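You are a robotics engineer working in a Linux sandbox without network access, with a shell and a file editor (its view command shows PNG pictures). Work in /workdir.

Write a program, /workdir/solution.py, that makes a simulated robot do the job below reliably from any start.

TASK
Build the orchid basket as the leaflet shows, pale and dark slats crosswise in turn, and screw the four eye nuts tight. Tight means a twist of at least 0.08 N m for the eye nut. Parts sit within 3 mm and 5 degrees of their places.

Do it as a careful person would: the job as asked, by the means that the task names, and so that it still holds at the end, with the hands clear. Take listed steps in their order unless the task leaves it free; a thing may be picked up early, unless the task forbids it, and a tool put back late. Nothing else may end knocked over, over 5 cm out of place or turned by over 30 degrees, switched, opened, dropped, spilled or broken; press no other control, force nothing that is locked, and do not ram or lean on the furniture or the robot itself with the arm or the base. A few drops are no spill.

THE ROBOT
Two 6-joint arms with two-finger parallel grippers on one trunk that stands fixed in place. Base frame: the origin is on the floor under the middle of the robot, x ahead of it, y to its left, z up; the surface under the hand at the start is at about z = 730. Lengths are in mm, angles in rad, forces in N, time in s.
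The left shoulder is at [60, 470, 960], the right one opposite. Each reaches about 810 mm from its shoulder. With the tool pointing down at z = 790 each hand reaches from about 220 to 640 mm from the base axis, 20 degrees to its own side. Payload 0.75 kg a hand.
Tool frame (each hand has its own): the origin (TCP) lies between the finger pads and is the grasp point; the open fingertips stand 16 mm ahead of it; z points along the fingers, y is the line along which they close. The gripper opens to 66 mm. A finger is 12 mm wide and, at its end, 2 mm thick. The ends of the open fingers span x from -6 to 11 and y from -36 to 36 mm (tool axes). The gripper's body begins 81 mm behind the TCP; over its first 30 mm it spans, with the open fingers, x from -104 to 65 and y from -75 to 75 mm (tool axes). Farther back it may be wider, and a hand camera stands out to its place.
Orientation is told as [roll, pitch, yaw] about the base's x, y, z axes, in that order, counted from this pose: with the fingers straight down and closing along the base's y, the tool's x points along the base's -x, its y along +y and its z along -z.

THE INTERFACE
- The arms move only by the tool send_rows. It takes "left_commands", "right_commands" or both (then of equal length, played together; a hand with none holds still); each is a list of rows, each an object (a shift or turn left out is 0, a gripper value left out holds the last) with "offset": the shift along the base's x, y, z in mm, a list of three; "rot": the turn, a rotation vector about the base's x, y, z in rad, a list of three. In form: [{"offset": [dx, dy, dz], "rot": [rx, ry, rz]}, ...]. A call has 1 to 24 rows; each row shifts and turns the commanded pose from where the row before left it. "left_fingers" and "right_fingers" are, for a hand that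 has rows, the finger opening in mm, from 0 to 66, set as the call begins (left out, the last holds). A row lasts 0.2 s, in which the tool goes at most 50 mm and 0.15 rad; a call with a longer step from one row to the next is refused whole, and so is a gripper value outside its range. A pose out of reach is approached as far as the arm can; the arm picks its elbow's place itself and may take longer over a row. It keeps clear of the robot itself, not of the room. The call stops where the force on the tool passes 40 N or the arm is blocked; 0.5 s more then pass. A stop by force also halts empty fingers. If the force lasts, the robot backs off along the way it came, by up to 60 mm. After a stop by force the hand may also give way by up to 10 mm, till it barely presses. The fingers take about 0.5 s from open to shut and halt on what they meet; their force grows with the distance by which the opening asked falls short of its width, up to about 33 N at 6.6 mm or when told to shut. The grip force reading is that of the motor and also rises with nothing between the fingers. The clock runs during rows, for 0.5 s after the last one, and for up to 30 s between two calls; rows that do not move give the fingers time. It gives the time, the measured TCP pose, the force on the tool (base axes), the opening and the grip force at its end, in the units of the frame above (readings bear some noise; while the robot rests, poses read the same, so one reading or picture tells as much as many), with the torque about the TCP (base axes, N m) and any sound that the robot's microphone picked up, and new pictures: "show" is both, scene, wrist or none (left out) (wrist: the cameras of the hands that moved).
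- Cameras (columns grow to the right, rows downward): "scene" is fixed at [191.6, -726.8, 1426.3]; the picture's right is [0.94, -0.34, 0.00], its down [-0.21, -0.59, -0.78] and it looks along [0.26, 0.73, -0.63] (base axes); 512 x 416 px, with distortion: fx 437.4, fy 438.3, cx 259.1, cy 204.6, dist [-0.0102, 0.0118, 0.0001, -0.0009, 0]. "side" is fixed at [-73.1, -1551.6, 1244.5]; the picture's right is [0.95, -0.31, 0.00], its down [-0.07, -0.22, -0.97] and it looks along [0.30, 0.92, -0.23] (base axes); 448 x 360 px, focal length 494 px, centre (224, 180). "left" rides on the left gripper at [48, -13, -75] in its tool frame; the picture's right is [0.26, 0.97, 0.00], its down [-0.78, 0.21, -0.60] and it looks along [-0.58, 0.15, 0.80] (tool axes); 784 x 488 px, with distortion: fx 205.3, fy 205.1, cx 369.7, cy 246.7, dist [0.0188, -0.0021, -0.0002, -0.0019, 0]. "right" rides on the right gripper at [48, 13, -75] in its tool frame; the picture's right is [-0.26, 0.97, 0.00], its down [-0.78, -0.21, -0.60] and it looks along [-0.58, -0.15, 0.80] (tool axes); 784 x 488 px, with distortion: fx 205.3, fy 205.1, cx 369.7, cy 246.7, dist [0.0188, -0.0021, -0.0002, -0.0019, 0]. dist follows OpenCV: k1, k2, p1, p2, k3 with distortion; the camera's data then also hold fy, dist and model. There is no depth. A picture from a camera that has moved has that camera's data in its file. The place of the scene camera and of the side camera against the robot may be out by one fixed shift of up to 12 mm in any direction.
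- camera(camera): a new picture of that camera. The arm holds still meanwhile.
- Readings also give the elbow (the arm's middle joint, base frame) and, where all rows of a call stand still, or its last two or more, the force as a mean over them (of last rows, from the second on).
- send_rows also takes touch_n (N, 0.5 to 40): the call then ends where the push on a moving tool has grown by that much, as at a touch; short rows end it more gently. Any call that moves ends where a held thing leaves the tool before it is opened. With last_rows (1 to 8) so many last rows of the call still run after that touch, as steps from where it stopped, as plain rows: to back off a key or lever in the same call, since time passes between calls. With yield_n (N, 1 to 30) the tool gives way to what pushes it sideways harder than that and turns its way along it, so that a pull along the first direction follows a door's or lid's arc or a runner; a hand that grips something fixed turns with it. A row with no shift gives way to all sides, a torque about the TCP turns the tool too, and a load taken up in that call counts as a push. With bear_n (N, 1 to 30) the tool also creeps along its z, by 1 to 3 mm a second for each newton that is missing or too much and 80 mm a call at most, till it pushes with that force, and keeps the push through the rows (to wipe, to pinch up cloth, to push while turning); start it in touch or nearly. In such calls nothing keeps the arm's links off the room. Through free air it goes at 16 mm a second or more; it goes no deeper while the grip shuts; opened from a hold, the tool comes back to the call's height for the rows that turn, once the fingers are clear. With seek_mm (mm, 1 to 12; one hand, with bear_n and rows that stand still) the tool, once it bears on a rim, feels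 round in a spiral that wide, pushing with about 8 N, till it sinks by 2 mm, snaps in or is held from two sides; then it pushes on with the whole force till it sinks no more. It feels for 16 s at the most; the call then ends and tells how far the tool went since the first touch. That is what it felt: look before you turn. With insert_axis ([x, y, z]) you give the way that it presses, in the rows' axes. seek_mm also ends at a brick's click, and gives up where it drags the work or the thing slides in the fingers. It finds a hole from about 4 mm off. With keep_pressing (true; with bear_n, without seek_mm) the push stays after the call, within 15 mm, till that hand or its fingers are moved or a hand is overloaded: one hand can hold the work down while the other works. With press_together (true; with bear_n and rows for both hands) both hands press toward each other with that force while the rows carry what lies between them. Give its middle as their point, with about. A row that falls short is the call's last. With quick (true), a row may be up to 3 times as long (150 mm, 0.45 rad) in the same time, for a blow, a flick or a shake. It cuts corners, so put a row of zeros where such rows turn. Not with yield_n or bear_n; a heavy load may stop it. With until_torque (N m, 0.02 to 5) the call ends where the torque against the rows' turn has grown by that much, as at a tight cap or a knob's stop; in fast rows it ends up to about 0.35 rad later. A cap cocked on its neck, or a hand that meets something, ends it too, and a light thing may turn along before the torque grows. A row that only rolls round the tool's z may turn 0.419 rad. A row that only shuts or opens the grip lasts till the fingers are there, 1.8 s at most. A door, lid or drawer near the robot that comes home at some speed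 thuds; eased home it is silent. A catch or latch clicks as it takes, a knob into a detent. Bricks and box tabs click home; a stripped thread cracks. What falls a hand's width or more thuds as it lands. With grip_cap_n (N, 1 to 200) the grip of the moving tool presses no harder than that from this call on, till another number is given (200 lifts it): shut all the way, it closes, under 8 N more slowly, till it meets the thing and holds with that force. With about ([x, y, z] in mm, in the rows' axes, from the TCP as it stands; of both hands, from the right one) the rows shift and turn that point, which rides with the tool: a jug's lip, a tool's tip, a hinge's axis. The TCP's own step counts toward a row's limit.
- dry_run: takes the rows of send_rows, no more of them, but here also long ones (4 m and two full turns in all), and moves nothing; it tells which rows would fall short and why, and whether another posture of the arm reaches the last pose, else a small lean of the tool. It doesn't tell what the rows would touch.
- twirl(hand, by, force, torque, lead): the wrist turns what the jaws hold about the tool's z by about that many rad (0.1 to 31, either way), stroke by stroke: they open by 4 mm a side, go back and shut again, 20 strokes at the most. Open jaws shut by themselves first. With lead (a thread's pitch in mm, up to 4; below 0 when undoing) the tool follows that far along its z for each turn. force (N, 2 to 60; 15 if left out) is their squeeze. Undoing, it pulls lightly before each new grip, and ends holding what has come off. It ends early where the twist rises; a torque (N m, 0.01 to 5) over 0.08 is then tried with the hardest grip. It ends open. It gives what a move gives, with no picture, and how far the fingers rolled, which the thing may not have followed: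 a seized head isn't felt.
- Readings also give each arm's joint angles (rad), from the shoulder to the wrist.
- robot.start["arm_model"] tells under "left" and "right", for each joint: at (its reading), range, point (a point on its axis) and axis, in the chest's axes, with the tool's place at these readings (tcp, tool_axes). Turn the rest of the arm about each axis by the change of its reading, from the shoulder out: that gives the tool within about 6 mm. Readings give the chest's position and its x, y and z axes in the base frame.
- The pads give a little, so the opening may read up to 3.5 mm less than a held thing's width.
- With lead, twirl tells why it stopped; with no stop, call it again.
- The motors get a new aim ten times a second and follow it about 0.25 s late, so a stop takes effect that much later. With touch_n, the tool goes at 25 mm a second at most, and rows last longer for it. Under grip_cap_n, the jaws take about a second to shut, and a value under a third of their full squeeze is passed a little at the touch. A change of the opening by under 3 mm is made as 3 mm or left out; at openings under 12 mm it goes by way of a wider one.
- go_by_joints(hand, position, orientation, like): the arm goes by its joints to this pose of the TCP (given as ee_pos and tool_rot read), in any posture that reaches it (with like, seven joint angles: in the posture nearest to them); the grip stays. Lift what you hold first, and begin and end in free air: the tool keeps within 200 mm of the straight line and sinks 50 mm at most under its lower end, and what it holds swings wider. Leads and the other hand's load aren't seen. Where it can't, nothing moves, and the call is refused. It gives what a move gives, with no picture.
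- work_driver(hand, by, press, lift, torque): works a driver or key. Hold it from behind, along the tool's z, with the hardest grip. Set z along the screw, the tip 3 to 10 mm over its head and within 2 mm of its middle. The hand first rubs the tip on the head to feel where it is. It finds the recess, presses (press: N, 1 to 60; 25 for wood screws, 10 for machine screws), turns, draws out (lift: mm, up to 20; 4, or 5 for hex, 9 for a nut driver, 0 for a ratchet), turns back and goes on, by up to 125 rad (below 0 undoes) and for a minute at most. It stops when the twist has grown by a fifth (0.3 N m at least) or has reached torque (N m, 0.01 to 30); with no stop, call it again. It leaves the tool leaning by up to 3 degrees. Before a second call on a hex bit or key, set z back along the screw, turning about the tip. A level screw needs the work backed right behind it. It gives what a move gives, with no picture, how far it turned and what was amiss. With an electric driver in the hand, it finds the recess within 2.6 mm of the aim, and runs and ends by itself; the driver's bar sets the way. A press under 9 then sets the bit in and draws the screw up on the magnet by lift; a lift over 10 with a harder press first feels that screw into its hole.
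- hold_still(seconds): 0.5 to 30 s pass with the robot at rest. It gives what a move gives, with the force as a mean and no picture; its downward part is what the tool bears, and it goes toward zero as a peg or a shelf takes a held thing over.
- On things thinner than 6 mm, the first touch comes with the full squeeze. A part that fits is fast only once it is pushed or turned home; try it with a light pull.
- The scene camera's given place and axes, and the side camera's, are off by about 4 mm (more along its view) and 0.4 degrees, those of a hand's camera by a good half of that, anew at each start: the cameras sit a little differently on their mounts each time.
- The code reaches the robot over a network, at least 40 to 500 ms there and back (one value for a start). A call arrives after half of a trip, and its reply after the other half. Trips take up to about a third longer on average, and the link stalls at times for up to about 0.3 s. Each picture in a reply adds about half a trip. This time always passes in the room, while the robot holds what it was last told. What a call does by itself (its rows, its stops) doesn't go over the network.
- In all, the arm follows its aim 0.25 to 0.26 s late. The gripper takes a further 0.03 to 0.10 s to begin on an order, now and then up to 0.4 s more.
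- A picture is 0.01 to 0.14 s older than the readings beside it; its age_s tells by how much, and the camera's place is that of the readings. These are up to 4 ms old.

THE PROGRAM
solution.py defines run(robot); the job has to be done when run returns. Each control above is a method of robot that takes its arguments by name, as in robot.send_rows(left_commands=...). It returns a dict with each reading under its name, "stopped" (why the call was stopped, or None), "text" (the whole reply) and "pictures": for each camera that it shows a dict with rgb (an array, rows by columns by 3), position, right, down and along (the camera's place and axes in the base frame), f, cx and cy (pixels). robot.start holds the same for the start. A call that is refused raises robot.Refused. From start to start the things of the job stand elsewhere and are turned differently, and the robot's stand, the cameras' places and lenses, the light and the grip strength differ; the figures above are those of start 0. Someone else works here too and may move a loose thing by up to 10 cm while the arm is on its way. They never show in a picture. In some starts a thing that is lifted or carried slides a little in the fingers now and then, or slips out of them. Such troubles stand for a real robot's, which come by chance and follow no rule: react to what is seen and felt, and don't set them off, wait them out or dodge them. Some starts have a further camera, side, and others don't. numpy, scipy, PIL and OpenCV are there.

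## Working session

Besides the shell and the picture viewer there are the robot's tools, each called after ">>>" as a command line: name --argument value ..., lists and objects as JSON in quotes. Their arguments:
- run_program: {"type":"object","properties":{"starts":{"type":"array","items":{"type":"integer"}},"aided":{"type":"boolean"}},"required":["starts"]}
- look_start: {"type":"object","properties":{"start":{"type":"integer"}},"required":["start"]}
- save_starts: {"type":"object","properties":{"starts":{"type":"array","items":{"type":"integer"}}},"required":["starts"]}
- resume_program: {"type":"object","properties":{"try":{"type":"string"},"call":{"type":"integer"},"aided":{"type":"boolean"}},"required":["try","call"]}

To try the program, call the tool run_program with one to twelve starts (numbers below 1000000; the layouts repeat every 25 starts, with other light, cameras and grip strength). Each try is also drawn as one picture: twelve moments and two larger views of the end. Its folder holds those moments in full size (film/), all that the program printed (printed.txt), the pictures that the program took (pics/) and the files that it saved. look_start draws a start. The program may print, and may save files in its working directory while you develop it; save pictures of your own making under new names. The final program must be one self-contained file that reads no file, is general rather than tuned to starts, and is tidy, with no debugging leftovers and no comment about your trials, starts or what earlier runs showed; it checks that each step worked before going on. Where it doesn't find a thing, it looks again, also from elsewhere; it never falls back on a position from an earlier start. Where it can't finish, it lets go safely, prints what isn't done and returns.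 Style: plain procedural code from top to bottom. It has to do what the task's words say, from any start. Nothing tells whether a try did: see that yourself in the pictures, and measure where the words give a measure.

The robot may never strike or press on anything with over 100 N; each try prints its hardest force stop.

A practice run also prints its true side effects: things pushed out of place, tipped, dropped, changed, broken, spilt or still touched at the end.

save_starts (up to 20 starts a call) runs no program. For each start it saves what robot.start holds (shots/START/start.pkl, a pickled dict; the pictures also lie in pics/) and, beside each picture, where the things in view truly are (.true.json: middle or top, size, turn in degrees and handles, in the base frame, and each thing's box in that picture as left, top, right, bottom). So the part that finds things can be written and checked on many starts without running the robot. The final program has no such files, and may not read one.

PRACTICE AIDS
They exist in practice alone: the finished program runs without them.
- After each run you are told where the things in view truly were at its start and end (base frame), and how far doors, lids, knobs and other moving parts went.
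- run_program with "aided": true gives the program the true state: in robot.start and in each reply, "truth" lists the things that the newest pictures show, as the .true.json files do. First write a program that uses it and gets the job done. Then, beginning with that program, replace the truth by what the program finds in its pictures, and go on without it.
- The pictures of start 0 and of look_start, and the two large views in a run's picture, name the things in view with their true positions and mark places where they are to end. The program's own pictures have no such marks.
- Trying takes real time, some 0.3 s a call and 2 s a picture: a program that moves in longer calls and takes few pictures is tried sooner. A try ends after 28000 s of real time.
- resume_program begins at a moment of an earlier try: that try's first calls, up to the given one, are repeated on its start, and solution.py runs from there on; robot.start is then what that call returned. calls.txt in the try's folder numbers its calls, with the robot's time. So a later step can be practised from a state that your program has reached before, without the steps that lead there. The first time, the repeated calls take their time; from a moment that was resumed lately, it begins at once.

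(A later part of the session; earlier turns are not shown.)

>>> run_program --starts '[76,77,78,79,80,81,82,83,84,85,86,87]'

```text
start 76: the program ran to its end; ended at 1065 s after 268 calls; force stops 0; side effects: none; picture: runs/031_start76/film.png
truly, at the start (base frame, mm): basket base middle [540.0, 80.0, 798.0], turned -90.0 degrees; pale slat middle [570.0, 225.0, 746.0], turned 0.0 degrees; pale slat middle [570.0, -153.0, 746.0], turned 0.0 degrees; pale slat middle [570.0, 401.0, 746.0], turned 0.0 degrees; pale slat middle [419.0, 124.0, 746.0], turned -98.0 degrees; dark slat middle [570.0, -65.0, 746.0], turned 0.0 degrees; dark slat middle [570.0, 357.0, 746.0], turned 0.0 degrees; pale slat middle [570.0, -109.0, 746.0], turned 0.0 degrees; pale slat middle [570.0, 445.0, 746.0], turned 0.0 degrees; dark slat middle [349.0, -40.0, 746.0], turned 94.0 degrees; dark slat middle [570.0, 313.0, 746.0], turned 0.0 degrees; pale slat middle [570.0, -241.0, 746.0], turned 0.0 degrees; pale slat middle [570.0, 489.0, 746.0], turned 0.0 degrees; dark slat middle [561.0, 195.0, 746.0], turned 179.0 degrees; dark slat middle [570.0, -329.0, 746.0], turned 0.0 degrees; pale slat middle [570.0, -197.0, 746.0], turned 0.0 degrees
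truly, at the end (base frame, mm): basket base middle [540.0, 80.0, 798.0], turned -90.0 degrees; pale slat middle [570.0, 225.0, 746.0], turned 0.0 degrees; pale slat middle [570.0, -153.0, 746.0], turned 0.0 degrees; pale slat middle [570.0, 401.0, 746.0], turned 0.0 degrees; pale slat middle [419.0, 124.0, 746.0], turned -98.0 degrees; dark slat middle [570.0, -65.0, 746.0], turned 0.0 degrees; dark slat middle [570.0, 357.0, 746.0], turned 0.0 degrees; pale slat middle [570.0, -109.0, 746.0], turned 0.0 degrees; pale slat middle [570.0, 445.0, 746.0], turned 0.0 degrees; dark slat middle [349.0, -40.0, 746.0], turned 94.0 degrees; dark slat middle [570.0, 313.0, 746.0], turned 0.0 degrees; pale slat middle [570.0, -241.0, 746.0], turned 0.0 degrees; pale slat middle [570.0, 489.0, 746.0], turned 0.0 degrees; dark slat middle [561.0, 195.0, 746.0], turned 179.0 degrees; dark slat middle [570.0, -329.0, 746.0], turned 0.0 degrees; pale slat middle [570.0, -197.0, 746.0], turned 0.0 degrees
Not done: 16 slats are not in place and 4 eye nuts are not tight, as the base is not to be seen.

start 77: the program ran to its end; ended at 2967 s after 1540 calls; force stops 0; side effects: none; picture: runs/031_start77/film.png
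truly, at the start (base frame, mm): basket base middle [490.0, 30.0, 798.0], turned -90.0 degrees; pale slat middle [520.0, 175.0, 746.0], turned 0.0 degrees; pale slat middle [520.0, -203.0, 746.0], turned 0.0 degrees; pale slat middle [520.0, 351.0, 746.0], turned 0.0 degrees; pale slat middle [357.0, 30.0, 746.0], turned -90.0 degrees; dark slat middle [520.0, -115.0, 746.0], turned 0.0 degrees; dark slat middle [520.0, 307.0, 746.0], turned 0.0 degrees; pale slat middle [520.0, -159.0, 746.0], turned 0.0 degrees; pale slat middle [520.0, 395.0, 746.0], turned 0.0 degrees; dark slat middle [313.0, 30.0, 746.0], turned -90.0 degrees; dark slat middle [520.0, 263.0, 746.0], turned 0.0 degrees; pale slat middle [520.0, -291.0, 746.0], turned 0.0 degrees; pale slat middle [520.0, 439.0, 746.0], turned 0.0 degrees; dark slat middle [520.0, 219.0, 746.0], turned 0.0 degrees; dark slat middle [520.0, -379.0, 746.0], turned 0.0 degrees; pale slat middle [520.0, -247.0, 746.0], turned 0.0 degrees
truly, at the end (base frame, mm): basket base middle [362.0, 371.0, 798.0], turned -105.0 degrees; pale slat middle [355.0, 347.0, 760.0], turned -15.0 degrees; pale slat middle [380.0, 440.0, 816.0], turned -15.0 degrees; pale slat middle [381.0, 440.0, 760.0], turned -15.0 degrees; pale slat middle [368.0, 393.0, 760.0], turned -15.0 degrees; dark slat middle [293.0, 389.0, 830.0], turned -104.0 degrees; dark slat middle [431.0, 352.0, 802.0], turned -105.0 degrees; pale slat middle [344.0, 301.0, 788.0], turned -15.0 degrees; pale slat middle [343.0, 301.0, 760.0], turned -15.0 degrees; dark slat middle [292.0, 389.0, 774.0], turned -105.0 degrees; dark slat middle [292.0, 389.0, 802.0], turned 75.0 degrees; pale slat middle [381.0, 440.0, 844.0], turned -15.0 degrees; pale slat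 middle [380.0, 440.0, 788.0], turned -15.0 degrees; dark slat middle [431.0, 352.0, 774.0], turned -105.0 degrees; dark slat middle [432.0, 353.0, 830.0], turned -105.0 degrees; pale slat middle [344.0, 301.0, 816.0], turned -15.0 degrees
Done: the basket is built and its four eye nuts are tight.

start 78: the program ran to its end; ended at 2589 s after 1538 calls; force stops 0; side effects: none; picture: runs/031_start78/film.png
truly, at the start (base frame, mm): basket base middle [498.0, 35.0, 798.0], turned -40.0 degrees; pale slat middle [520.0, 175.0, 746.0], turned 0.0 degrees; pale slat middle [405.0, -202.0, 746.0], turned 89.0 degrees; pale slat middle [520.0, 351.0, 746.0], turned 0.0 degrees; pale slat middle [357.0, 30.0, 746.0], turned -90.0 degrees; dark slat middle [323.0, -196.0, 746.0], turned -97.0 degrees; dark slat middle [520.0, 307.0, 746.0], turned 0.0 degrees; pale slat middle [520.0, -159.0, 746.0], turned 0.0 degrees; pale slat middle [401.0, 359.0, 746.0], turned -87.0 degrees; dark slat middle [313.0, 30.0, 746.0], turned -90.0 degrees; dark slat middle [520.0, 263.0, 746.0], turned 0.0 degrees; pale slat middle [520.0, -291.0, 746.0], turned 0.0 degrees; pale slat middle [520.0, 439.0, 746.0], turned 0.0 degrees; dark slat middle [520.0, 219.0, 746.0], turned 0.0 degrees; dark slat middle [520.0, -379.0, 746.0], turned 0.0 degrees; pale slat middle [520.0, -247.0, 746.0], turned 0.0 degrees
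truly, at the end (base frame, mm): basket base middle [354.0, 332.0, 798.0], turned -8.0 degrees; pale slat middle [378.0, 329.0, 760.0], turned -97.0 degrees; pale slat middle [283.0, 342.0, 816.0], turned 83.0 degrees; pale slat middle [282.0, 342.0, 760.0], turned -98.0 degrees; pale slat middle [330.0, 336.0, 760.0], turned -97.0 degrees; dark slat middle [345.0, 261.0, 830.0], turned -7.0 degrees; dark slat middle [363.0, 403.0, 802.0], turned -7.0 degrees; pale slat middle [425.0, 323.0, 788.0], turned 83.0 degrees; pale slat middle [425.0, 322.0, 760.0], turned -98.0 degrees; dark slat middle [345.0, 261.0, 774.0], turned -7.0 degrees; dark slat middle [345.0, 261.0, 802.0], turned -7.0 degrees; pale slat middle [283.0, 342.0, 844.0], turned -98.0 degrees; pale slat middle [283.0, 342.0, 788.0], turned -97.0 degrees; dark slat middle [363.0, 404.0, 774.0], turned -7.0 degrees; dark slat middle [364.0, 404.0, 830.0], turned -8.0 degrees; pale slat middle [426.0, 323.0, 816.0], turned -98.0 degrees
Done: the basket is built and its four eye nuts are tight.

start 79: the program ran to its end; ended at 2846 s after 1491 calls; force stops 0; side effects: none; picture: runs/031_start79/film.png
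truly, at the start (base frame, mm): basket base middle [390.0, 30.0, 798.0], turned -90.0 degrees; pale slat middle [247.0, 182.0, 746.0], turned 6.0 degrees; pale slat middle [383.0, -196.0, 746.0], turned 2.0 degrees; pale slat middle [420.0, 351.0, 746.0], turned 0.0 degrees; pale slat middle [257.0, 30.0, 746.0], turned -90.0 degrees; dark slat middle [420.0, -115.0, 746.0], turned 0.0 degrees; dark slat middle [478.0, 310.0, 746.0], turned -173.0 degrees; pale slat middle [420.0, -159.0, 746.0], turned 0.0 degrees; pale slat middle [420.0, 395.0, 746.0], turned 0.0 degrees; dark slat middle [220.0, -90.0, 746.0], turned 91.0 degrees; dark slat middle [420.0, 263.0, 746.0], turned 0.0 degrees; pale slat middle [420.0, -291.0, 746.0], turned 0.0 degrees; pale slat middle [420.0, 439.0, 746.0], turned 0.0 degrees; dark slat middle [420.0, 219.0, 746.0], turned 0.0 degrees; dark slat middle [420.0, -379.0, 746.0], turned 0.0 degrees; pale slat middle [420.0, -247.0, 746.0], turned 0.0 degrees
truly, at the end (base frame, mm): basket base middle [281.0, 256.0, 798.0], turned -103.0 degrees; pale slat middle [298.0, 325.0, 760.0], turned 167.0 degrees; pale slat middle [298.0, 326.0, 816.0], turned -13.0 degrees; pale slat middle [287.0, 279.0, 760.0], turned -13.0 degrees; pale slat middle [298.0, 326.0, 788.0], turned -13.0 degrees; dark slat middle [212.0, 272.0, 830.0], turned -103.0 degrees; dark slat middle [211.0, 272.0, 802.0], turned 77.0 degrees; pale slat middle [265.0, 186.0, 788.0], turned -13.0 degrees; pale slat middle [276.0, 232.0, 760.0], turned -13.0 degrees; dark slat middle [352.0, 240.0, 802.0], turned 77.0 degrees; dark slat middle [352.0, 239.0, 774.0], turned -103.0 degrees; pale slat middle [298.0, 326.0, 844.0], turned -13.0 degrees; pale slat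 middle [265.0, 185.0, 760.0], turned -13.0 degrees; dark slat middle [211.0, 272.0, 774.0], turned -103.0 degrees; dark slat middle [352.0, 240.0, 830.0], turned -103.0 degrees; pale slat middle [265.0, 186.0, 816.0], turned -13.0 degrees
Done: the basket is built and its four eye nuts are tight.

start 80: the program ran to its end; ended at 2909 s after 1493 calls; force stops 0; side effects: none; picture: runs/031_start80/film.png
truly, at the start (base frame, mm): basket base middle [540.0, 30.0, 798.0], turned -90.0 degrees; pale slat middle [570.0, 175.0, 746.0], turned 0.0 degrees; pale slat middle [585.0, -200.0, 746.0], turned -175.0 degrees; pale slat middle [570.0, 351.0, 746.0], turned 0.0 degrees; pale slat middle [377.0, 104.0, 746.0], turned 80.0 degrees; dark slat middle [570.0, -115.0, 746.0], turned 0.0 degrees; dark slat middle [570.0, 307.0, 746.0], turned 0.0 degrees; pale slat middle [570.0, -159.0, 746.0], turned 0.0 degrees; pale slat middle [570.0, 395.0, 746.0], turned 0.0 degrees; dark slat middle [350.0, -204.0, 746.0], turned -67.0 degrees; dark slat middle [570.0, 263.0, 746.0], turned 0.0 degrees; pale slat middle [570.0, -291.0, 746.0], turned 0.0 degrees; pale slat middle [417.0, 408.0, 746.0], turned -100.0 degrees; dark slat middle [570.0, 219.0, 746.0], turned 0.0 degrees; dark slat middle [570.0, -379.0, 746.0], turned 0.0 degrees; pale slat middle [570.0, -247.0, 746.0], turned 0.0 degrees
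truly, at the end (base frame, mm): basket base middle [393.0, 358.0, 798.0], turned -108.0 degrees; pale slat middle [414.0, 426.0, 760.0], turned -18.0 degrees; pale slat middle [415.0, 426.0, 816.0], turned -18.0 degrees; pale slat middle [371.0, 289.0, 760.0], turned -18.0 degrees; pale slat middle [400.0, 381.0, 760.0], turned 162.0 degrees; dark slat middle [461.0, 336.0, 802.0], turned 72.0 degrees; dark slat middle [324.0, 380.0, 802.0], turned -108.0 degrees; pale slat middle [371.0, 290.0, 788.0], turned 162.0 degrees; pale slat middle [415.0, 426.0, 788.0], turned -18.0 degrees; dark slat middle [325.0, 380.0, 830.0], turned -108.0 degrees; dark slat middle [461.0, 336.0, 774.0], turned 72.0 degrees; pale slat middle [414.0, 427.0, 844.0], turned 162.0 degrees; pale slat middle [385.0, 335.0, 760.0], turned -18.0 degrees; dark slat middle [324.0, 380.0, 774.0], turned -108.0 degrees; dark slat middle [462.0, 336.0, 830.0], turned -108.0 degrees; pale slat middle [371.0, 290.0, 816.0], turned -18.0 degrees
Done: the basket is built and its four eye nuts are tight.

start 81: the program ran to its end; ended at 2428 s after 1407 calls; force stops 0; side effects: none; picture: runs/031_start81/film.png
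truly, at the start (base frame, mm): basket base middle [440.0, 80.0, 798.0], turned -90.0 degrees; pale slat middle [504.0, 217.0, 746.0], turned -14.0 degrees; pale slat middle [470.0, -153.0, 746.0], turned 0.0 degrees; pale slat middle [470.0, 401.0, 746.0], turned 0.0 degrees; pale slat middle [307.0, 80.0, 746.0], turned -90.0 degrees; dark slat middle [470.0, -65.0, 746.0], turned 0.0 degrees; dark slat middle [470.0, 357.0, 746.0], turned 0.0 degrees; pale slat middle [470.0, -109.0, 746.0], turned 0.0 degrees; pale slat middle [470.0, 445.0, 746.0], turned 0.0 degrees; dark slat middle [263.0, 80.0, 746.0], turned -90.0 degrees; dark slat middle [452.0, 314.0, 746.0], turned -173.0 degrees; pale slat middle [470.0, -241.0, 746.0], turned 0.0 degrees; pale slat middle [470.0, 489.0, 746.0], turned 0.0 degrees; dark slat middle [470.0, 269.0, 746.0], turned 0.0 degrees; dark slat middle [470.0, -329.0, 746.0], turned 0.0 degrees; pale slat middle [470.0, -197.0, 746.0], turned 0.0 degrees
truly, at the end (base frame, mm): basket base middle [322.0, 263.0, 798.0], turned -98.0 degrees; pale slat middle [313.0, 192.0, 760.0], turned -8.0 degrees; pale slat middle [332.0, 334.0, 816.0], turned -8.0 degrees; pale slat middle [319.0, 240.0, 760.0], turned -8.0 degrees; pale slat middle [326.0, 287.0, 760.0], turned -8.0 degrees; dark slat middle [251.0, 273.0, 830.0], turned -98.0 degrees; dark slat middle [394.0, 254.0, 802.0], turned -98.0 degrees; pale slat middle [313.0, 192.0, 788.0], turned -8.0 degrees; pale slat middle [332.0, 334.0, 760.0], turned -8.0 degrees; dark slat middle [394.0, 254.0, 774.0], turned -98.0 degrees; dark slat middle [252.0, 273.0, 774.0], turned 82.0 degrees; pale slat middle [333.0, 334.0, 844.0], turned -8.0 degrees; pale slat middle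 [332.0, 334.0, 788.0], turned -8.0 degrees; dark slat middle [252.0, 274.0, 802.0], turned -98.0 degrees; dark slat middle [394.0, 253.0, 830.0], turned -98.0 degrees; pale slat middle [313.0, 192.0, 816.0], turned -8.0 degrees
Done: the basket is built and its four eye nuts are tight.

start 82: the program ran to its end; ended at 2163 s after 1384 calls; force stops 0; side effects: none; picture: runs/031_start82/film.png
truly, at the start (base frame, mm): basket base middle [490.0, 80.0, 798.0], turned -90.0 degrees; pale slat middle [520.0, 225.0, 746.0], turned 0.0 degrees; pale slat middle [520.0, -153.0, 746.0], turned 0.0 degrees; pale slat middle [520.0, 401.0, 746.0], turned 0.0 degrees; pale slat middle [357.0, 80.0, 746.0], turned -90.0 degrees; dark slat middle [520.0, -65.0, 746.0], turned 0.0 degrees; dark slat middle [520.0, 357.0, 746.0], turned 0.0 degrees; pale slat middle [318.0, -114.0, 746.0], turned 90.0 degrees; pale slat middle [520.0, 445.0, 746.0], turned 0.0 degrees; dark slat middle [313.0, 80.0, 746.0], turned -90.0 degrees; dark slat middle [520.0, 313.0, 746.0], turned 0.0 degrees; pale slat middle [520.0, -241.0, 746.0], turned 0.0 degrees; pale slat middle [520.0, 489.0, 746.0], turned 0.0 degrees; dark slat middle [520.0, 269.0, 746.0], turned 0.0 degrees; dark slat middle [359.0, -323.0, 746.0], turned 1.0 degrees; pale slat middle [561.0, -205.0, 746.0], turned 1.0 degrees
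truly, at the end (base frame, mm): basket base middle [383.0, 258.0, 798.0], turned -101.0 degrees; pale slat middle [369.0, 187.0, 760.0], turned -11.0 degrees; pale slat middle [396.0, 329.0, 816.0], turned -11.0 degrees; pale slat middle [378.0, 234.0, 760.0], turned -11.0 degrees; pale slat middle [387.0, 281.0, 760.0], turned -11.0 degrees; dark slat middle [312.0, 271.0, 830.0], turned -101.0 degrees; dark slat middle [454.0, 245.0, 802.0], turned -101.0 degrees; pale slat middle [370.0, 187.0, 788.0], turned 169.0 degrees; pale slat middle [396.0, 328.0, 760.0], turned -11.0 degrees; dark slat middle [312.0, 272.0, 774.0], turned -101.0 degrees; dark slat middle [312.0, 271.0, 802.0], turned -101.0 degrees; pale slat middle [396.0, 329.0, 844.0], turned -10.0 degrees; pale slat middle [396.0, 329.0, 788.0], turned -11.0 degrees; dark slat middle [453.0, 245.0, 774.0], turned -100.0 degrees; dark slat middle [454.0, 245.0, 830.0], turned 79.0 degrees; pale slat middle [369.0, 188.0, 816.0], turned 169.0 degrees
Done: the basket is built and its four eye nuts are tight.

start 83: the program ran to its end; ended at 3050 s after 1581 calls; force stops 0; side effects: none; picture: runs/031_start83/film.png
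truly, at the start (base frame, mm): basket base middle [490.0, 30.0, 798.0], turned -90.0 degrees; pale slat middle [543.0, 157.0, 746.0], turned -172.0 degrees; pale slat middle [520.0, -203.0, 746.0], turned 0.0 degrees; pale slat middle [520.0, 351.0, 746.0], turned 0.0 degrees; pale slat middle [360.0, -28.0, 746.0], turned -84.0 degrees; dark slat middle [520.0, -115.0, 746.0], turned 0.0 degrees; dark slat middle [520.0, 307.0, 746.0], turned 0.0 degrees; pale slat middle [520.0, -159.0, 746.0], turned 0.0 degrees; pale slat middle [520.0, 395.0, 746.0], turned 0.0 degrees; dark slat middle [313.0, 30.0, 746.0], turned -90.0 degrees; dark slat middle [520.0, 263.0, 746.0], turned 0.0 degrees; pale slat middle [520.0, -291.0, 746.0], turned 0.0 degrees; pale slat middle [520.0, 439.0, 746.0], turned 0.0 degrees; dark slat middle [520.0, 219.0, 746.0], turned 0.0 degrees; dark slat middle [520.0, -379.0, 746.0], turned 0.0 degrees; pale slat middle [520.0, -247.0, 746.0], turned 0.0 degrees
truly, at the end (base frame, mm): basket base middle [342.0, 363.0, 798.0], turned -106.0 degrees; pale slat middle [335.0, 340.0, 760.0], turned 164.0 degrees; pale slat middle [362.0, 433.0, 816.0], turned -16.0 degrees; pale slat middle [361.0, 432.0, 760.0], turned -16.0 degrees; pale slat middle [348.0, 386.0, 760.0], turned -16.0 degrees; dark slat middle [273.0, 383.0, 830.0], turned -106.0 degrees; dark slat middle [411.0, 344.0, 802.0], turned -106.0 degrees; pale slat middle [322.0, 294.0, 788.0], turned -16.0 degrees; pale slat middle [322.0, 294.0, 760.0], turned -16.0 degrees; dark slat middle [273.0, 383.0, 774.0], turned -106.0 degrees; dark slat middle [272.0, 383.0, 802.0], turned 74.0 degrees; pale slat middle [362.0, 432.0, 844.0], turned -16.0 degrees; pale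 slat middle [362.0, 432.0, 788.0], turned -16.0 degrees; dark slat middle [411.0, 343.0, 774.0], turned -106.0 degrees; dark slat middle [411.0, 344.0, 830.0], turned 74.0 degrees; pale slat middle [322.0, 295.0, 816.0], turned -16.0 degrees
Done: the basket is built and its four eye nuts are tight.

start 84: the program ran to its end; ended at 2652 s after 1456 calls; force stops 0; side effects: none; picture: runs/031_start84/film.png
truly, at the start (base frame, mm): basket base middle [440.0, 30.0, 798.0], turned -90.0 degrees; pale slat middle [470.0, 175.0, 746.0], turned 0.0 degrees; pale slat middle [427.0, -206.0, 746.0], turned -8.0 degrees; pale slat middle [484.0, 358.0, 746.0], turned 4.0 degrees; pale slat middle [318.0, -23.0, 746.0], turned 101.0 degrees; dark slat middle [470.0, -115.0, 746.0], turned 0.0 degrees; dark slat middle [470.0, 307.0, 746.0], turned 0.0 degrees; pale slat middle [470.0, -159.0, 746.0], turned 0.0 degrees; pale slat middle [470.0, 395.0, 746.0], turned 0.0 degrees; dark slat middle [263.0, 30.0, 746.0], turned -90.0 degrees; dark slat middle [470.0, 263.0, 746.0], turned 0.0 degrees; pale slat middle [470.0, -291.0, 746.0], turned 0.0 degrees; pale slat middle [442.0, 439.0, 746.0], turned -173.0 degrees; dark slat middle [470.0, 219.0, 746.0], turned 0.0 degrees; dark slat middle [470.0, -379.0, 746.0], turned 0.0 degrees; pale slat middle [470.0, -247.0, 746.0], turned 0.0 degrees
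truly, at the end (base frame, mm): basket base middle [312.0, 216.0, 798.0], turned -103.0 degrees; pale slat middle [329.0, 286.0, 788.0], turned 167.0 degrees; pale slat middle [329.0, 286.0, 816.0], turned -13.0 degrees; pale slat middle [307.0, 193.0, 760.0], turned -13.0 degrees; pale slat middle [318.0, 240.0, 760.0], turned 167.0 degrees; dark slat middle [243.0, 233.0, 830.0], turned -103.0 degrees; dark slat middle [383.0, 200.0, 802.0], turned -103.0 degrees; pale slat middle [296.0, 147.0, 788.0], turned -13.0 degrees; pale slat middle [329.0, 286.0, 760.0], turned -13.0 degrees; dark slat middle [242.0, 233.0, 774.0], turned -103.0 degrees; dark slat middle [243.0, 233.0, 802.0], turned -103.0 degrees; pale slat middle [329.0, 286.0, 844.0], turned -13.0 degrees; pale slat middle [296.0, 146.0, 760.0], turned 167.0 degrees; dark slat middle [382.0, 200.0, 774.0], turned -103.0 degrees; dark slat middle [383.0, 200.0, 830.0], turned -103.0 degrees; pale slat middle [296.0, 147.0, 816.0], turned -13.0 degrees
Done: the basket is built and its four eye nuts are tight.

start 85: the program ran to its end; ended at 2359 s after 1513 calls; force stops 0; side effects: none; picture: runs/031_start85/film.png
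truly, at the start (base frame, mm): basket base middle [481.0, 35.0, 798.0], turned -89.0 degrees; pale slat middle [520.0, 175.0, 746.0], turned 0.0 degrees; pale slat middle [520.0, -203.0, 746.0], turned 0.0 degrees; pale slat middle [520.0, 351.0, 746.0], turned 0.0 degrees; pale slat middle [357.0, 30.0, 746.0], turned -90.0 degrees; dark slat middle [520.0, -115.0, 746.0], turned 0.0 degrees; dark slat middle [520.0, 307.0, 746.0], turned 0.0 degrees; pale slat middle [535.0, -158.0, 746.0], turned 171.0 degrees; pale slat middle [520.0, 395.0, 746.0], turned 0.0 degrees; dark slat middle [313.0, 30.0, 746.0], turned -90.0 degrees; dark slat middle [428.0, 265.0, 746.0], turned -177.0 degrees; pale slat middle [520.0, -291.0, 746.0], turned 0.0 degrees; pale slat middle [520.0, 439.0, 746.0], turned 0.0 degrees; dark slat middle [520.0, 219.0, 746.0], turned 0.0 degrees; dark slat middle [455.0, -378.0, 746.0], turned -6.0 degrees; pale slat middle [520.0, -247.0, 746.0], turned 0.0 degrees
truly, at the end (base frame, mm): basket base middle [355.0, 345.0, 798.0], turned -107.0 degrees; pale slat middle [347.0, 322.0, 760.0], turned -17.0 degrees; pale slat middle [377.0, 414.0, 816.0], turned -18.0 degrees; pale slat middle [376.0, 414.0, 760.0], turned -18.0 degrees; pale slat middle [362.0, 368.0, 760.0], turned -17.0 degrees; dark slat middle [287.0, 367.0, 830.0], turned -107.0 degrees; dark slat middle [424.0, 324.0, 802.0], turned -107.0 degrees; pale slat middle [334.0, 277.0, 788.0], turned 163.0 degrees; pale slat middle [333.0, 276.0, 760.0], turned -17.0 degrees; dark slat middle [286.0, 367.0, 774.0], turned -107.0 degrees; dark slat middle [286.0, 367.0, 802.0], turned 73.0 degrees; pale slat middle [376.0, 414.0, 844.0], turned -17.0 degrees; pale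 slat middle [377.0, 414.0, 788.0], turned -18.0 degrees; dark slat middle [424.0, 324.0, 774.0], turned 72.0 degrees; dark slat middle [424.0, 324.0, 830.0], turned -107.0 degrees; pale slat middle [334.0, 277.0, 816.0], turned -18.0 degrees
Done: the basket is built and its four eye nuts are tight.

start 86: the program ran to its end; ended at 2760 s after 1490 calls; force stops 0; side effects: none; picture: runs/031_start86/film.png
truly, at the start (base frame, mm): basket base middle [490.0, 80.0, 798.0], turned -90.0 degrees; pale slat middle [520.0, 225.0, 746.0], turned 0.0 degrees; pale slat middle [520.0, -153.0, 746.0], turned 0.0 degrees; pale slat middle [520.0, 401.0, 746.0], turned 0.0 degrees; pale slat middle [361.0, 36.0, 746.0], turned -86.0 degrees; dark slat middle [520.0, -65.0, 746.0], turned 0.0 degrees; dark slat middle [520.0, 357.0, 746.0], turned 0.0 degrees; pale slat middle [520.0, -109.0, 746.0], turned 0.0 degrees; pale slat middle [520.0, 445.0, 746.0], turned 0.0 degrees; dark slat middle [297.0, 141.0, 746.0], turned 104.0 degrees; dark slat middle [520.0, 313.0, 746.0], turned 0.0 degrees; pale slat middle [520.0, -241.0, 746.0], turned 0.0 degrees; pale slat middle [520.0, 489.0, 746.0], turned 0.0 degrees; dark slat middle [544.0, 266.0, 746.0], turned -3.0 degrees; dark slat middle [520.0, -329.0, 746.0], turned 0.0 degrees; pale slat middle [496.0, -203.0, 746.0], turned -1.0 degrees
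truly, at the end (base frame, mm): basket base middle [360.0, 406.0, 798.0], turned -108.0 degrees; pale slat middle [353.0, 383.0, 760.0], turned -18.0 degrees; pale slat middle [382.0, 475.0, 816.0], turned -18.0 degrees; pale slat middle [382.0, 475.0, 760.0], turned -18.0 degrees; pale slat middle [367.0, 429.0, 760.0], turned -18.0 degrees; dark slat middle [292.0, 429.0, 830.0], turned -107.0 degrees; dark slat middle [429.0, 385.0, 802.0], turned -108.0 degrees; pale slat middle [338.0, 338.0, 788.0], turned 162.0 degrees; pale slat middle [338.0, 338.0, 760.0], turned -18.0 degrees; dark slat middle [292.0, 429.0, 774.0], turned 72.0 degrees; dark slat middle [429.0, 384.0, 774.0], turned -108.0 degrees; pale slat middle [382.0, 475.0, 844.0], turned -18.0 degrees; pale slat middle [382.0, 475.0, 788.0], turned -18.0 degrees; dark slat middle [292.0, 429.0, 802.0], turned -108.0 degrees; dark slat middle [429.0, 385.0, 830.0], turned -108.0 degrees; pale slat middle [339.0, 338.0, 816.0], turned -18.0 degrees
Done: the basket is built and its four eye nuts are tight.

start 87: the program ran to its end; ended at 2314 s after 1512 calls; force stops 0; side effects: none; picture: runs/031_start87/film.png
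truly, at the start (base frame, mm): basket base middle [490.0, 130.0, 798.0], turned -90.0 degrees; pale slat middle [458.0, 265.0, 746.0], turned -8.0 degrees; pale slat middle [389.0, -248.0, 746.0], turned 93.0 degrees; pale slat middle [520.0, 451.0, 746.0], turned 0.0 degrees; pale slat middle [357.0, 130.0, 746.0], turned -90.0 degrees; dark slat middle [520.0, -15.0, 746.0], turned 0.0 degrees; dark slat middle [520.0, 407.0, 746.0], turned 0.0 degrees; pale slat middle [520.0, -59.0, 746.0], turned 0.0 degrees; pale slat middle [520.0, 495.0, 746.0], turned 0.0 degrees; dark slat middle [313.0, 130.0, 746.0], turned -90.0 degrees; dark slat middle [520.0, 363.0, 746.0], turned 0.0 degrees; pale slat middle [520.0, -191.0, 746.0], turned 0.0 degrees; pale slat middle [520.0, 539.0, 746.0], turned 0.0 degrees; dark slat middle [520.0, 319.0, 746.0], turned 0.0 degrees; dark slat middle [520.0, -279.0, 746.0], turned 0.0 degrees; pale slat middle [520.0, -147.0, 746.0], turned 0.0 degrees
truly, at the end (base frame, mm): basket base middle [372.0, 316.0, 798.0], turned -100.0 degrees; pale slat middle [360.0, 245.0, 760.0], turned -10.0 degrees; pale slat middle [361.0, 246.0, 844.0], turned 171.0 degrees; pale slat middle [367.0, 293.0, 760.0], turned -10.0 degrees; pale slat middle [376.0, 340.0, 760.0], turned -10.0 degrees; dark slat middle [301.0, 328.0, 830.0], turned -100.0 degrees; dark slat middle [443.0, 305.0, 802.0], turned -100.0 degrees; pale slat middle [360.0, 245.0, 788.0], turned -9.0 degrees; pale slat middle [383.0, 387.0, 760.0], turned -9.0 degrees; dark slat middle [300.0, 328.0, 774.0], turned -99.0 degrees; dark slat middle [301.0, 328.0, 802.0], turned -100.0 degrees; pale slat middle [360.0, 246.0, 816.0], turned 171.0 degrees; pale slat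 middle [384.0, 388.0, 788.0], turned -10.0 degrees; dark slat middle [443.0, 304.0, 774.0], turned -100.0 degrees; dark slat middle [444.0, 305.0, 830.0], turned 80.0 degrees; pale slat middle [384.0, 387.0, 816.0], turned 171.0 degrees
Done: the basket is built and its four eye nuts are tight.
```

```bash
cd /workdir; grep -v "  go\|^\[v" runs/031_start76/log.txt | head -30 | cut -c1-160; for s in 77 78 79 80 81 82 83 84 85 86 87; do echo "-- $s: $(grep -c 'MISS nut' runs/031_start$s/log.txt) nutmiss, $(grep -c '^MISS [0-9]' runs/031_start$s/log.txt) slatmiss"; grep "TROUBLE\|STOP" runs/031_start$s/log.txt | cut -c1-100; done
```

```text
no way True [ 355.1  222.2 1071.9] [270. 440. 980.]
no way True [343.3 -82.6 977.8] [ 270. -440.  980.]
cal 2379 1.3843992651255879
cal 390 0.34515721457912096
cal 257 0.5754753433190721
cal 1047 0.190080902606165
basket [538.67  85.31 738.65] [ 0. -0.  1.] 0.5576923076923077
basket [538.87  85.21 737.95] [ 0.01 -0.    1.  ] 0.5615550755939525
TROUBLE the base is not to be seen 24 
basket [538.52  85.29 738.55] [ 0. -0.  1.] 0.5748116254036598
basket [538.75  85.23 737.87] [ 0.01 -0.    1.  ] 0.5839653304442037
TROUBLE the base is not to be seen 46 
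basket [538.52  85.32 738.78] [ 0. -0.  1.] 0.5708154506437768
basket [538.65  85.27 738.34] [ 0.01 -0.    1.  ] 0.5792880258899676
TROUBLE the base is not to be seen 68 
basket [538.84  85.1  738.51] [ 0. -0.  1.] 0.5708154506437768
basket [539.16  85.02 737.63] [ 0.02 -0.    1.  ] 0.5759219088937093
TROUBLE the base is not to be seen 90 
basket [538.81  85.37 738.59] [ 0. -0.  1.] 0.56975505857295
basket [539.04  85.32 737.91] [ 0.01 -0.    1.  ] 0.5780409041980624
TROUBLE the base is not to be seen 112 
basket [538.7   85.19 738.55] [ 0. -0.  1.] 0.5731056563500534
basket [538.98  85.11 737.78] [ 0.01 -0.    1.  ] 0.5780409041980624
TROUBLE the base is not to be seen 134 
basket [538.59  85.34 738.57] [ 0. -0.  1.] 0.5688172043010753
basket [538.79  85.27 737.92] [ 0.01 -0.    1.  ] 0.5766738660907127
TROUBLE the base is not to be seen 156 
basket [538.54  85.3  738.61] [ 0. -0.  1.] 0.5653104925053534
basket [538.65  85.25 738.1 ] [ 0.01 -0.01  1.  ] 0.5671321160042965
TROUBLE the base is not to be seen 178 
-- 77: 1 nutmiss, 0 slatmiss
STOP 164 stopped in row 5 (left hand): the held thing left the tool; the commanded pose is now the m
TROUBLE a move was stopped 164 
TROUBLE a nut has slid in the fingers 1114 
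-- 78: 0 nutmiss, 0 slatmiss
STOP 480 stopped in row 5 (left hand): the held thing left the tool; the commanded pose is now the m
TROUBLE a move was stopped 480 
STOP 1127 stopped in row 5 (left hand): the held thing left the tool; the commanded pose is now the 
TROUBLE a move was stopped 1127 
-- 79: 0 nutmiss, 0 slatmiss
-- 80: 0 nutmiss, 0 slatmiss
TROUBLE a part is not where it was 160 
-- 81: 0 nutmiss, 0 slatmiss
-- 82: 0 nutmiss, 0 slatmiss
-- 83: 0 nutmiss, 0 slatmiss
STOP 462 stopped in row 9 (left hand): the held thing left the tool; the commanded pose is now the m
TROUBLE a move was stopped 462 
STOP 650 stopped in row 9 (left hand): the held thing left the tool; the commanded pose is now the m
TROUBLE a move was stopped 650 
STOP 1128 stopped in row 4 (left hand): the held thing left the tool; the commanded pose is now the 
TROUBLE a move was stopped 1128 
-- 84: 0 nutmiss, 2 slatmiss
TROUBLE a nut has slid in the fingers 1257 
-- 85: 0 nutmiss, 0 slatmiss
STOP 502 stopped in row 5 (left hand): the held thing left the tool; the commanded pose is now the m
TROUBLE a move was stopped 502 
-- 86: 0 nutmiss, 0 slatmiss
TROUBLE a part is not where it was 25 
-- 87: 0 nutmiss, 0 slatmiss
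STOP 301 stopped in row 5 (left hand): the held thing left the tool; the commanded pose is now the m
TROUBLE a move was stopped 301 
STOP 614 stopped in row 7 (left hand): the held thing left the tool; the commanded pose is now the m
TROUBLE a move was stopped 614 
```

View /workdir/runs/031_start76/film.png

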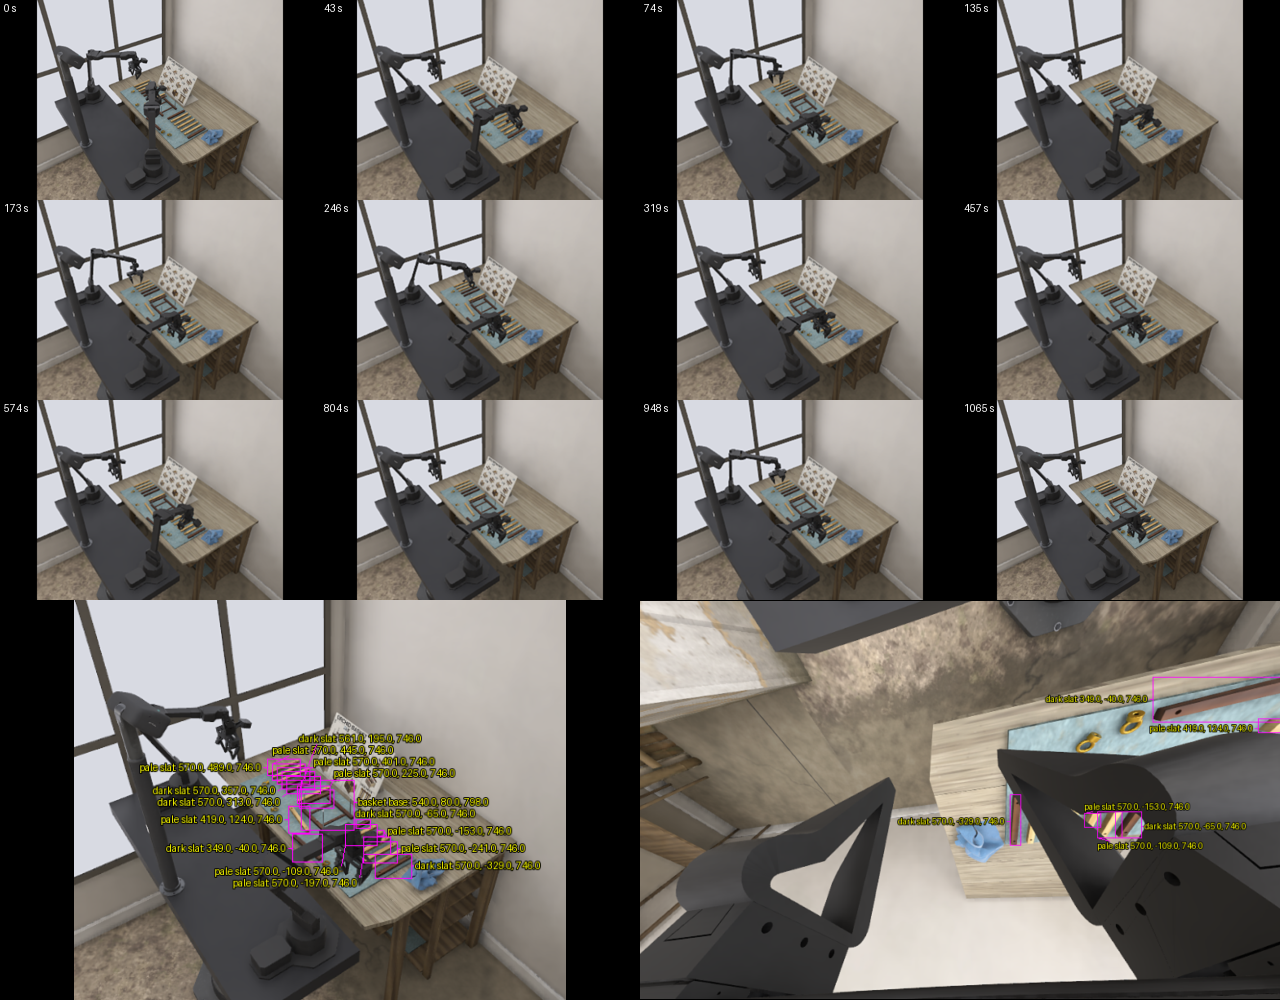

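```bash
cd /workdir; ls; ls src dev; wc -l src/*; cat src/p6_job.py
```

```text
dev
pics
plotlay.py
runs
shots
show_truth.py
solution.py
src
start0
states
dev:
build.py
calfit.py
cont.py
crop.py
dry.py
dryall.sh
e1.py
e10.py
e11.py
e2.py
e3.py
e4.py
e5.py
e6.py
e7.py
e8.py
e9.py
env.py
ex.py
ins.py
lib0.py
mont.py
old
plot.py
pre.py
recheck.py
s9.py
show.py
src_016
state.py
tips.py
top.py
vis0.py
yaws.py

src:
p0_debug.py
p1_core.py
p1b_move.py
p2_cal.py
p3_see.py
p4_plan.py
p5_act.py
p6_job.py
   30 src/p0_debug.py
  123 src/p1_core.py
  146 src/p1b_move.py
  159 src/p2_cal.py
  488 src/p3_see.py
  324 src/p4_plan.py
  446 src/p5_act.py
  183 src/p6_job.py
 1899 total


# ---------------------------------------------------------------- the job

SURVEY = ((330, 420, 960, 0.0, 0.0), (490, 400, 930, 0.2, 0.25), (420, 330, 920, 1.3, -0.3), (400, 260, 970, -1.7, 0.1),
          (480, 170, 960, -0.3, 0.3), (400, 60, 960, -0.9, 0.15), (300, 110, 990, 0.1, -0.1))


def begin(robot):
    W.robot, W.reply = robot, robot.start
    W.calls = W.shots = 0  #D
    W.errors = {hand: np.zeros(15) for hand in HANDS}
    W.mat_colours = {hand: [] for hand in HANDS}
    W.command = {hand: read_pose(hand) for hand in HANDS}
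    W.lag = {hand: np.zeros(6) for hand in HANDS}
    W.trim = {hand: np.zeros(6) for hand in HANDS}
    W.built, W.turns, W.tight, W.things, W.vain = [], {}, [], [], []
    W.held = W.mat = W.base = W.site = None
    W.calibrated, W.setbacks, W.best = False, 0, 0


def survey():
    views = []
    for hand in HANDS:
        park(hand)
    for hand in HANDS[::-1]:
        views += [look(hand, mirrored(hand, *place), fingers=66) for place in SURVEY[::-1]]
        go(hand, mirrored(hand, *PARKED))
    return views


def is_sited():
    return bool(W.built) or is_workable(W.base) and not is_propped(base_thing())


def take_stock():
    """Looks the whole mat over and finds how far the basket has got and where all loose parts are."""
    views = survey()
    if not W.calibrated:
        W.calibrated = calibrate(views) < 0.8
        if not W.calibrated:
            raise Trouble('the cameras do not agree')
        find_mat(views)
    W.things = []
    find_basket(views)
    if len(W.built) < len(SEATS):
        seat = SEATS[len(W.built)]
        gaps, met = seat_gaps(nearest_views(views, W.base @ seat.pose), seat)
        if met > 0.5 and np.abs(gaps).max() < 5:
            W.built.append(seat)
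    else:
        for rod in set(range(4)) - set(W.tight):
            met = find_nut_on(views, rod)[1]
            print('rod', rod, met)  #D
            if met > 0.45:
                W.turns.setdefault(rod, FREE_TURNING)
            else:
                W.turns.pop(rod, None)
    find_slats(views)
    find_nuts(views)
    if not is_sited():
        choose_site()


def bring_or_use(kind, use):
    """Uses a thing of this kind if the left hand can take it as it lies, else moves one to where it can."""
    things = sorted((t for t in W.things if t.kind == kind), key=lambda t: (needs_turning(t), t.pose[1, 3]))
    if not things:
        raise Trouble('a part is missing')
    if kind != 'nut' and W.setbacks < 4:
        things = [t for t in things if not needs_turning(t)] or things
    things = things[W.setbacks // 2 % len(things):] + things[:W.setbacks // 2 % len(things)]
    for thing in (t for t in things if not is_propped(t) and not is_covered(t)):
        grasps = islice(usable('left', thing.pose, working_grasps(thing), obstacles(thing), 2), 2)
        for grasp in sorted(grasps, key=lambda grasp: abs(joints_for('left', thing.pose @ grasp.tool)[5])):
            if not needs_turning(thing):
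                return use(thing, grasp)
            plan = (plan_standing if kind == 'nut' else plan_tipping)(thing, grasp)
            if plan:
                return pick('left', thing, grasp) and put(*plan, 44 if kind == 'nut' else 20)
    move = plan_any(things[::-1])
    if not move:
        raise Trouble('no part of the kind needed can be taken')
    move_thing(*move)


def clear_site():
    things, propped = in_the_way(W.site), is_propped(base_thing())
    move = plan_any(things) if things else plan_base_move()
    if not move:
        raise Trouble('the site cannot be cleared')
    move_thing(*move)
    if propped and not things:
        take_stock()


def next_step():
    if is_sited():
        W.site = W.base
    freeing = plan_any([t for t in W.things if is_propped(t)])
    clearing = not freeing and is_sited() and plan_any(in_the_way(W.base))
    if freeing:
        move_thing(*freeing)
        take_stock()
    elif clearing:
        move_thing(*clearing)
    elif not is_sited():
        clear_site()
    elif len(W.built) < len(SEATS):
        bring_or_use(SEATS[len(W.built)].kind, fit_slat)
    elif len(W.turns) > len(W.tight):
        tighten(min(set(W.turns) - set(W.tight)))
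    else:
        bring_or_use('nut', start_nut)


def withdraw():
    """Puts back what a hand still holds, and parks both hands."""
    for hand in HANDS:
        stay(hand)
        W.trim[hand] = np.zeros(6)
        width = W.reply[hand + '_grip_width']
        if W.held and W.held.hand == hand:
            try:
                if width > 2.5:
                    put_back()
            finally:
                width, W.held = W.held.grasp.width, None
        if tool(hand)[2, 3] < 930:
            set_fingers(hand, max(width, 24))
            go(hand, shift(z=40) @ tool(hand), speed=15)
        if read_joints(hand)[4] < 0:
            hop(hand, joints_for(hand, mirrored(hand, *PARKED)))


def progress():
    return len(W.built) + len(W.turns) + len(W.tight)


def work_on():
    """Starts afresh from what is to be seen, and goes on till the job is done or a step fails."""
    withdraw()
    take_stock()
    idle = 0
    while len(W.tight) < len(RODS):
        next_step()
        idle += 1
        if progress() > W.best:
            W.best, W.setbacks, W.vain, idle = progress(), 0, [], 0
        if idle > 12:
            raise Trouble('the parts cannot be brought within reach')


def clear_hands():
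    for _ in range(3):
        try:
            withdraw()
            for hand in HANDS:
                park(hand)
            return True
        except (Trouble, W.robot.Refused):
            continue
    return False


def run(robot):
    begin(robot)
    reason = None
    while len(W.tight) < len(RODS) and W.setbacks < 12:
        try:
            work_on()
        except (Trouble, robot.Refused, ValueError, IndexError, cv2.error) as trouble:
            W.setbacks, reason = W.setbacks + 1, trouble
            print('TROUBLE', trouble, W.calls, '' if isinstance(trouble, Trouble) else __import__('traceback').format_exc())  #D
            if W.setbacks % 6 == 0:
                W.vain = []
    if not clear_hands():
        print('Not done: the hands could not be parked.')
    if len(W.tight) < len(RODS):
        print(f'Not done: {len(SEATS) - len(W.built)} slats are not in place and '
              f'{len(RODS) - len(W.tight)} eye nuts are not tight, as {reason}.')
    else:
        print('Done: the basket is built and its four eye nuts are tight.')
```

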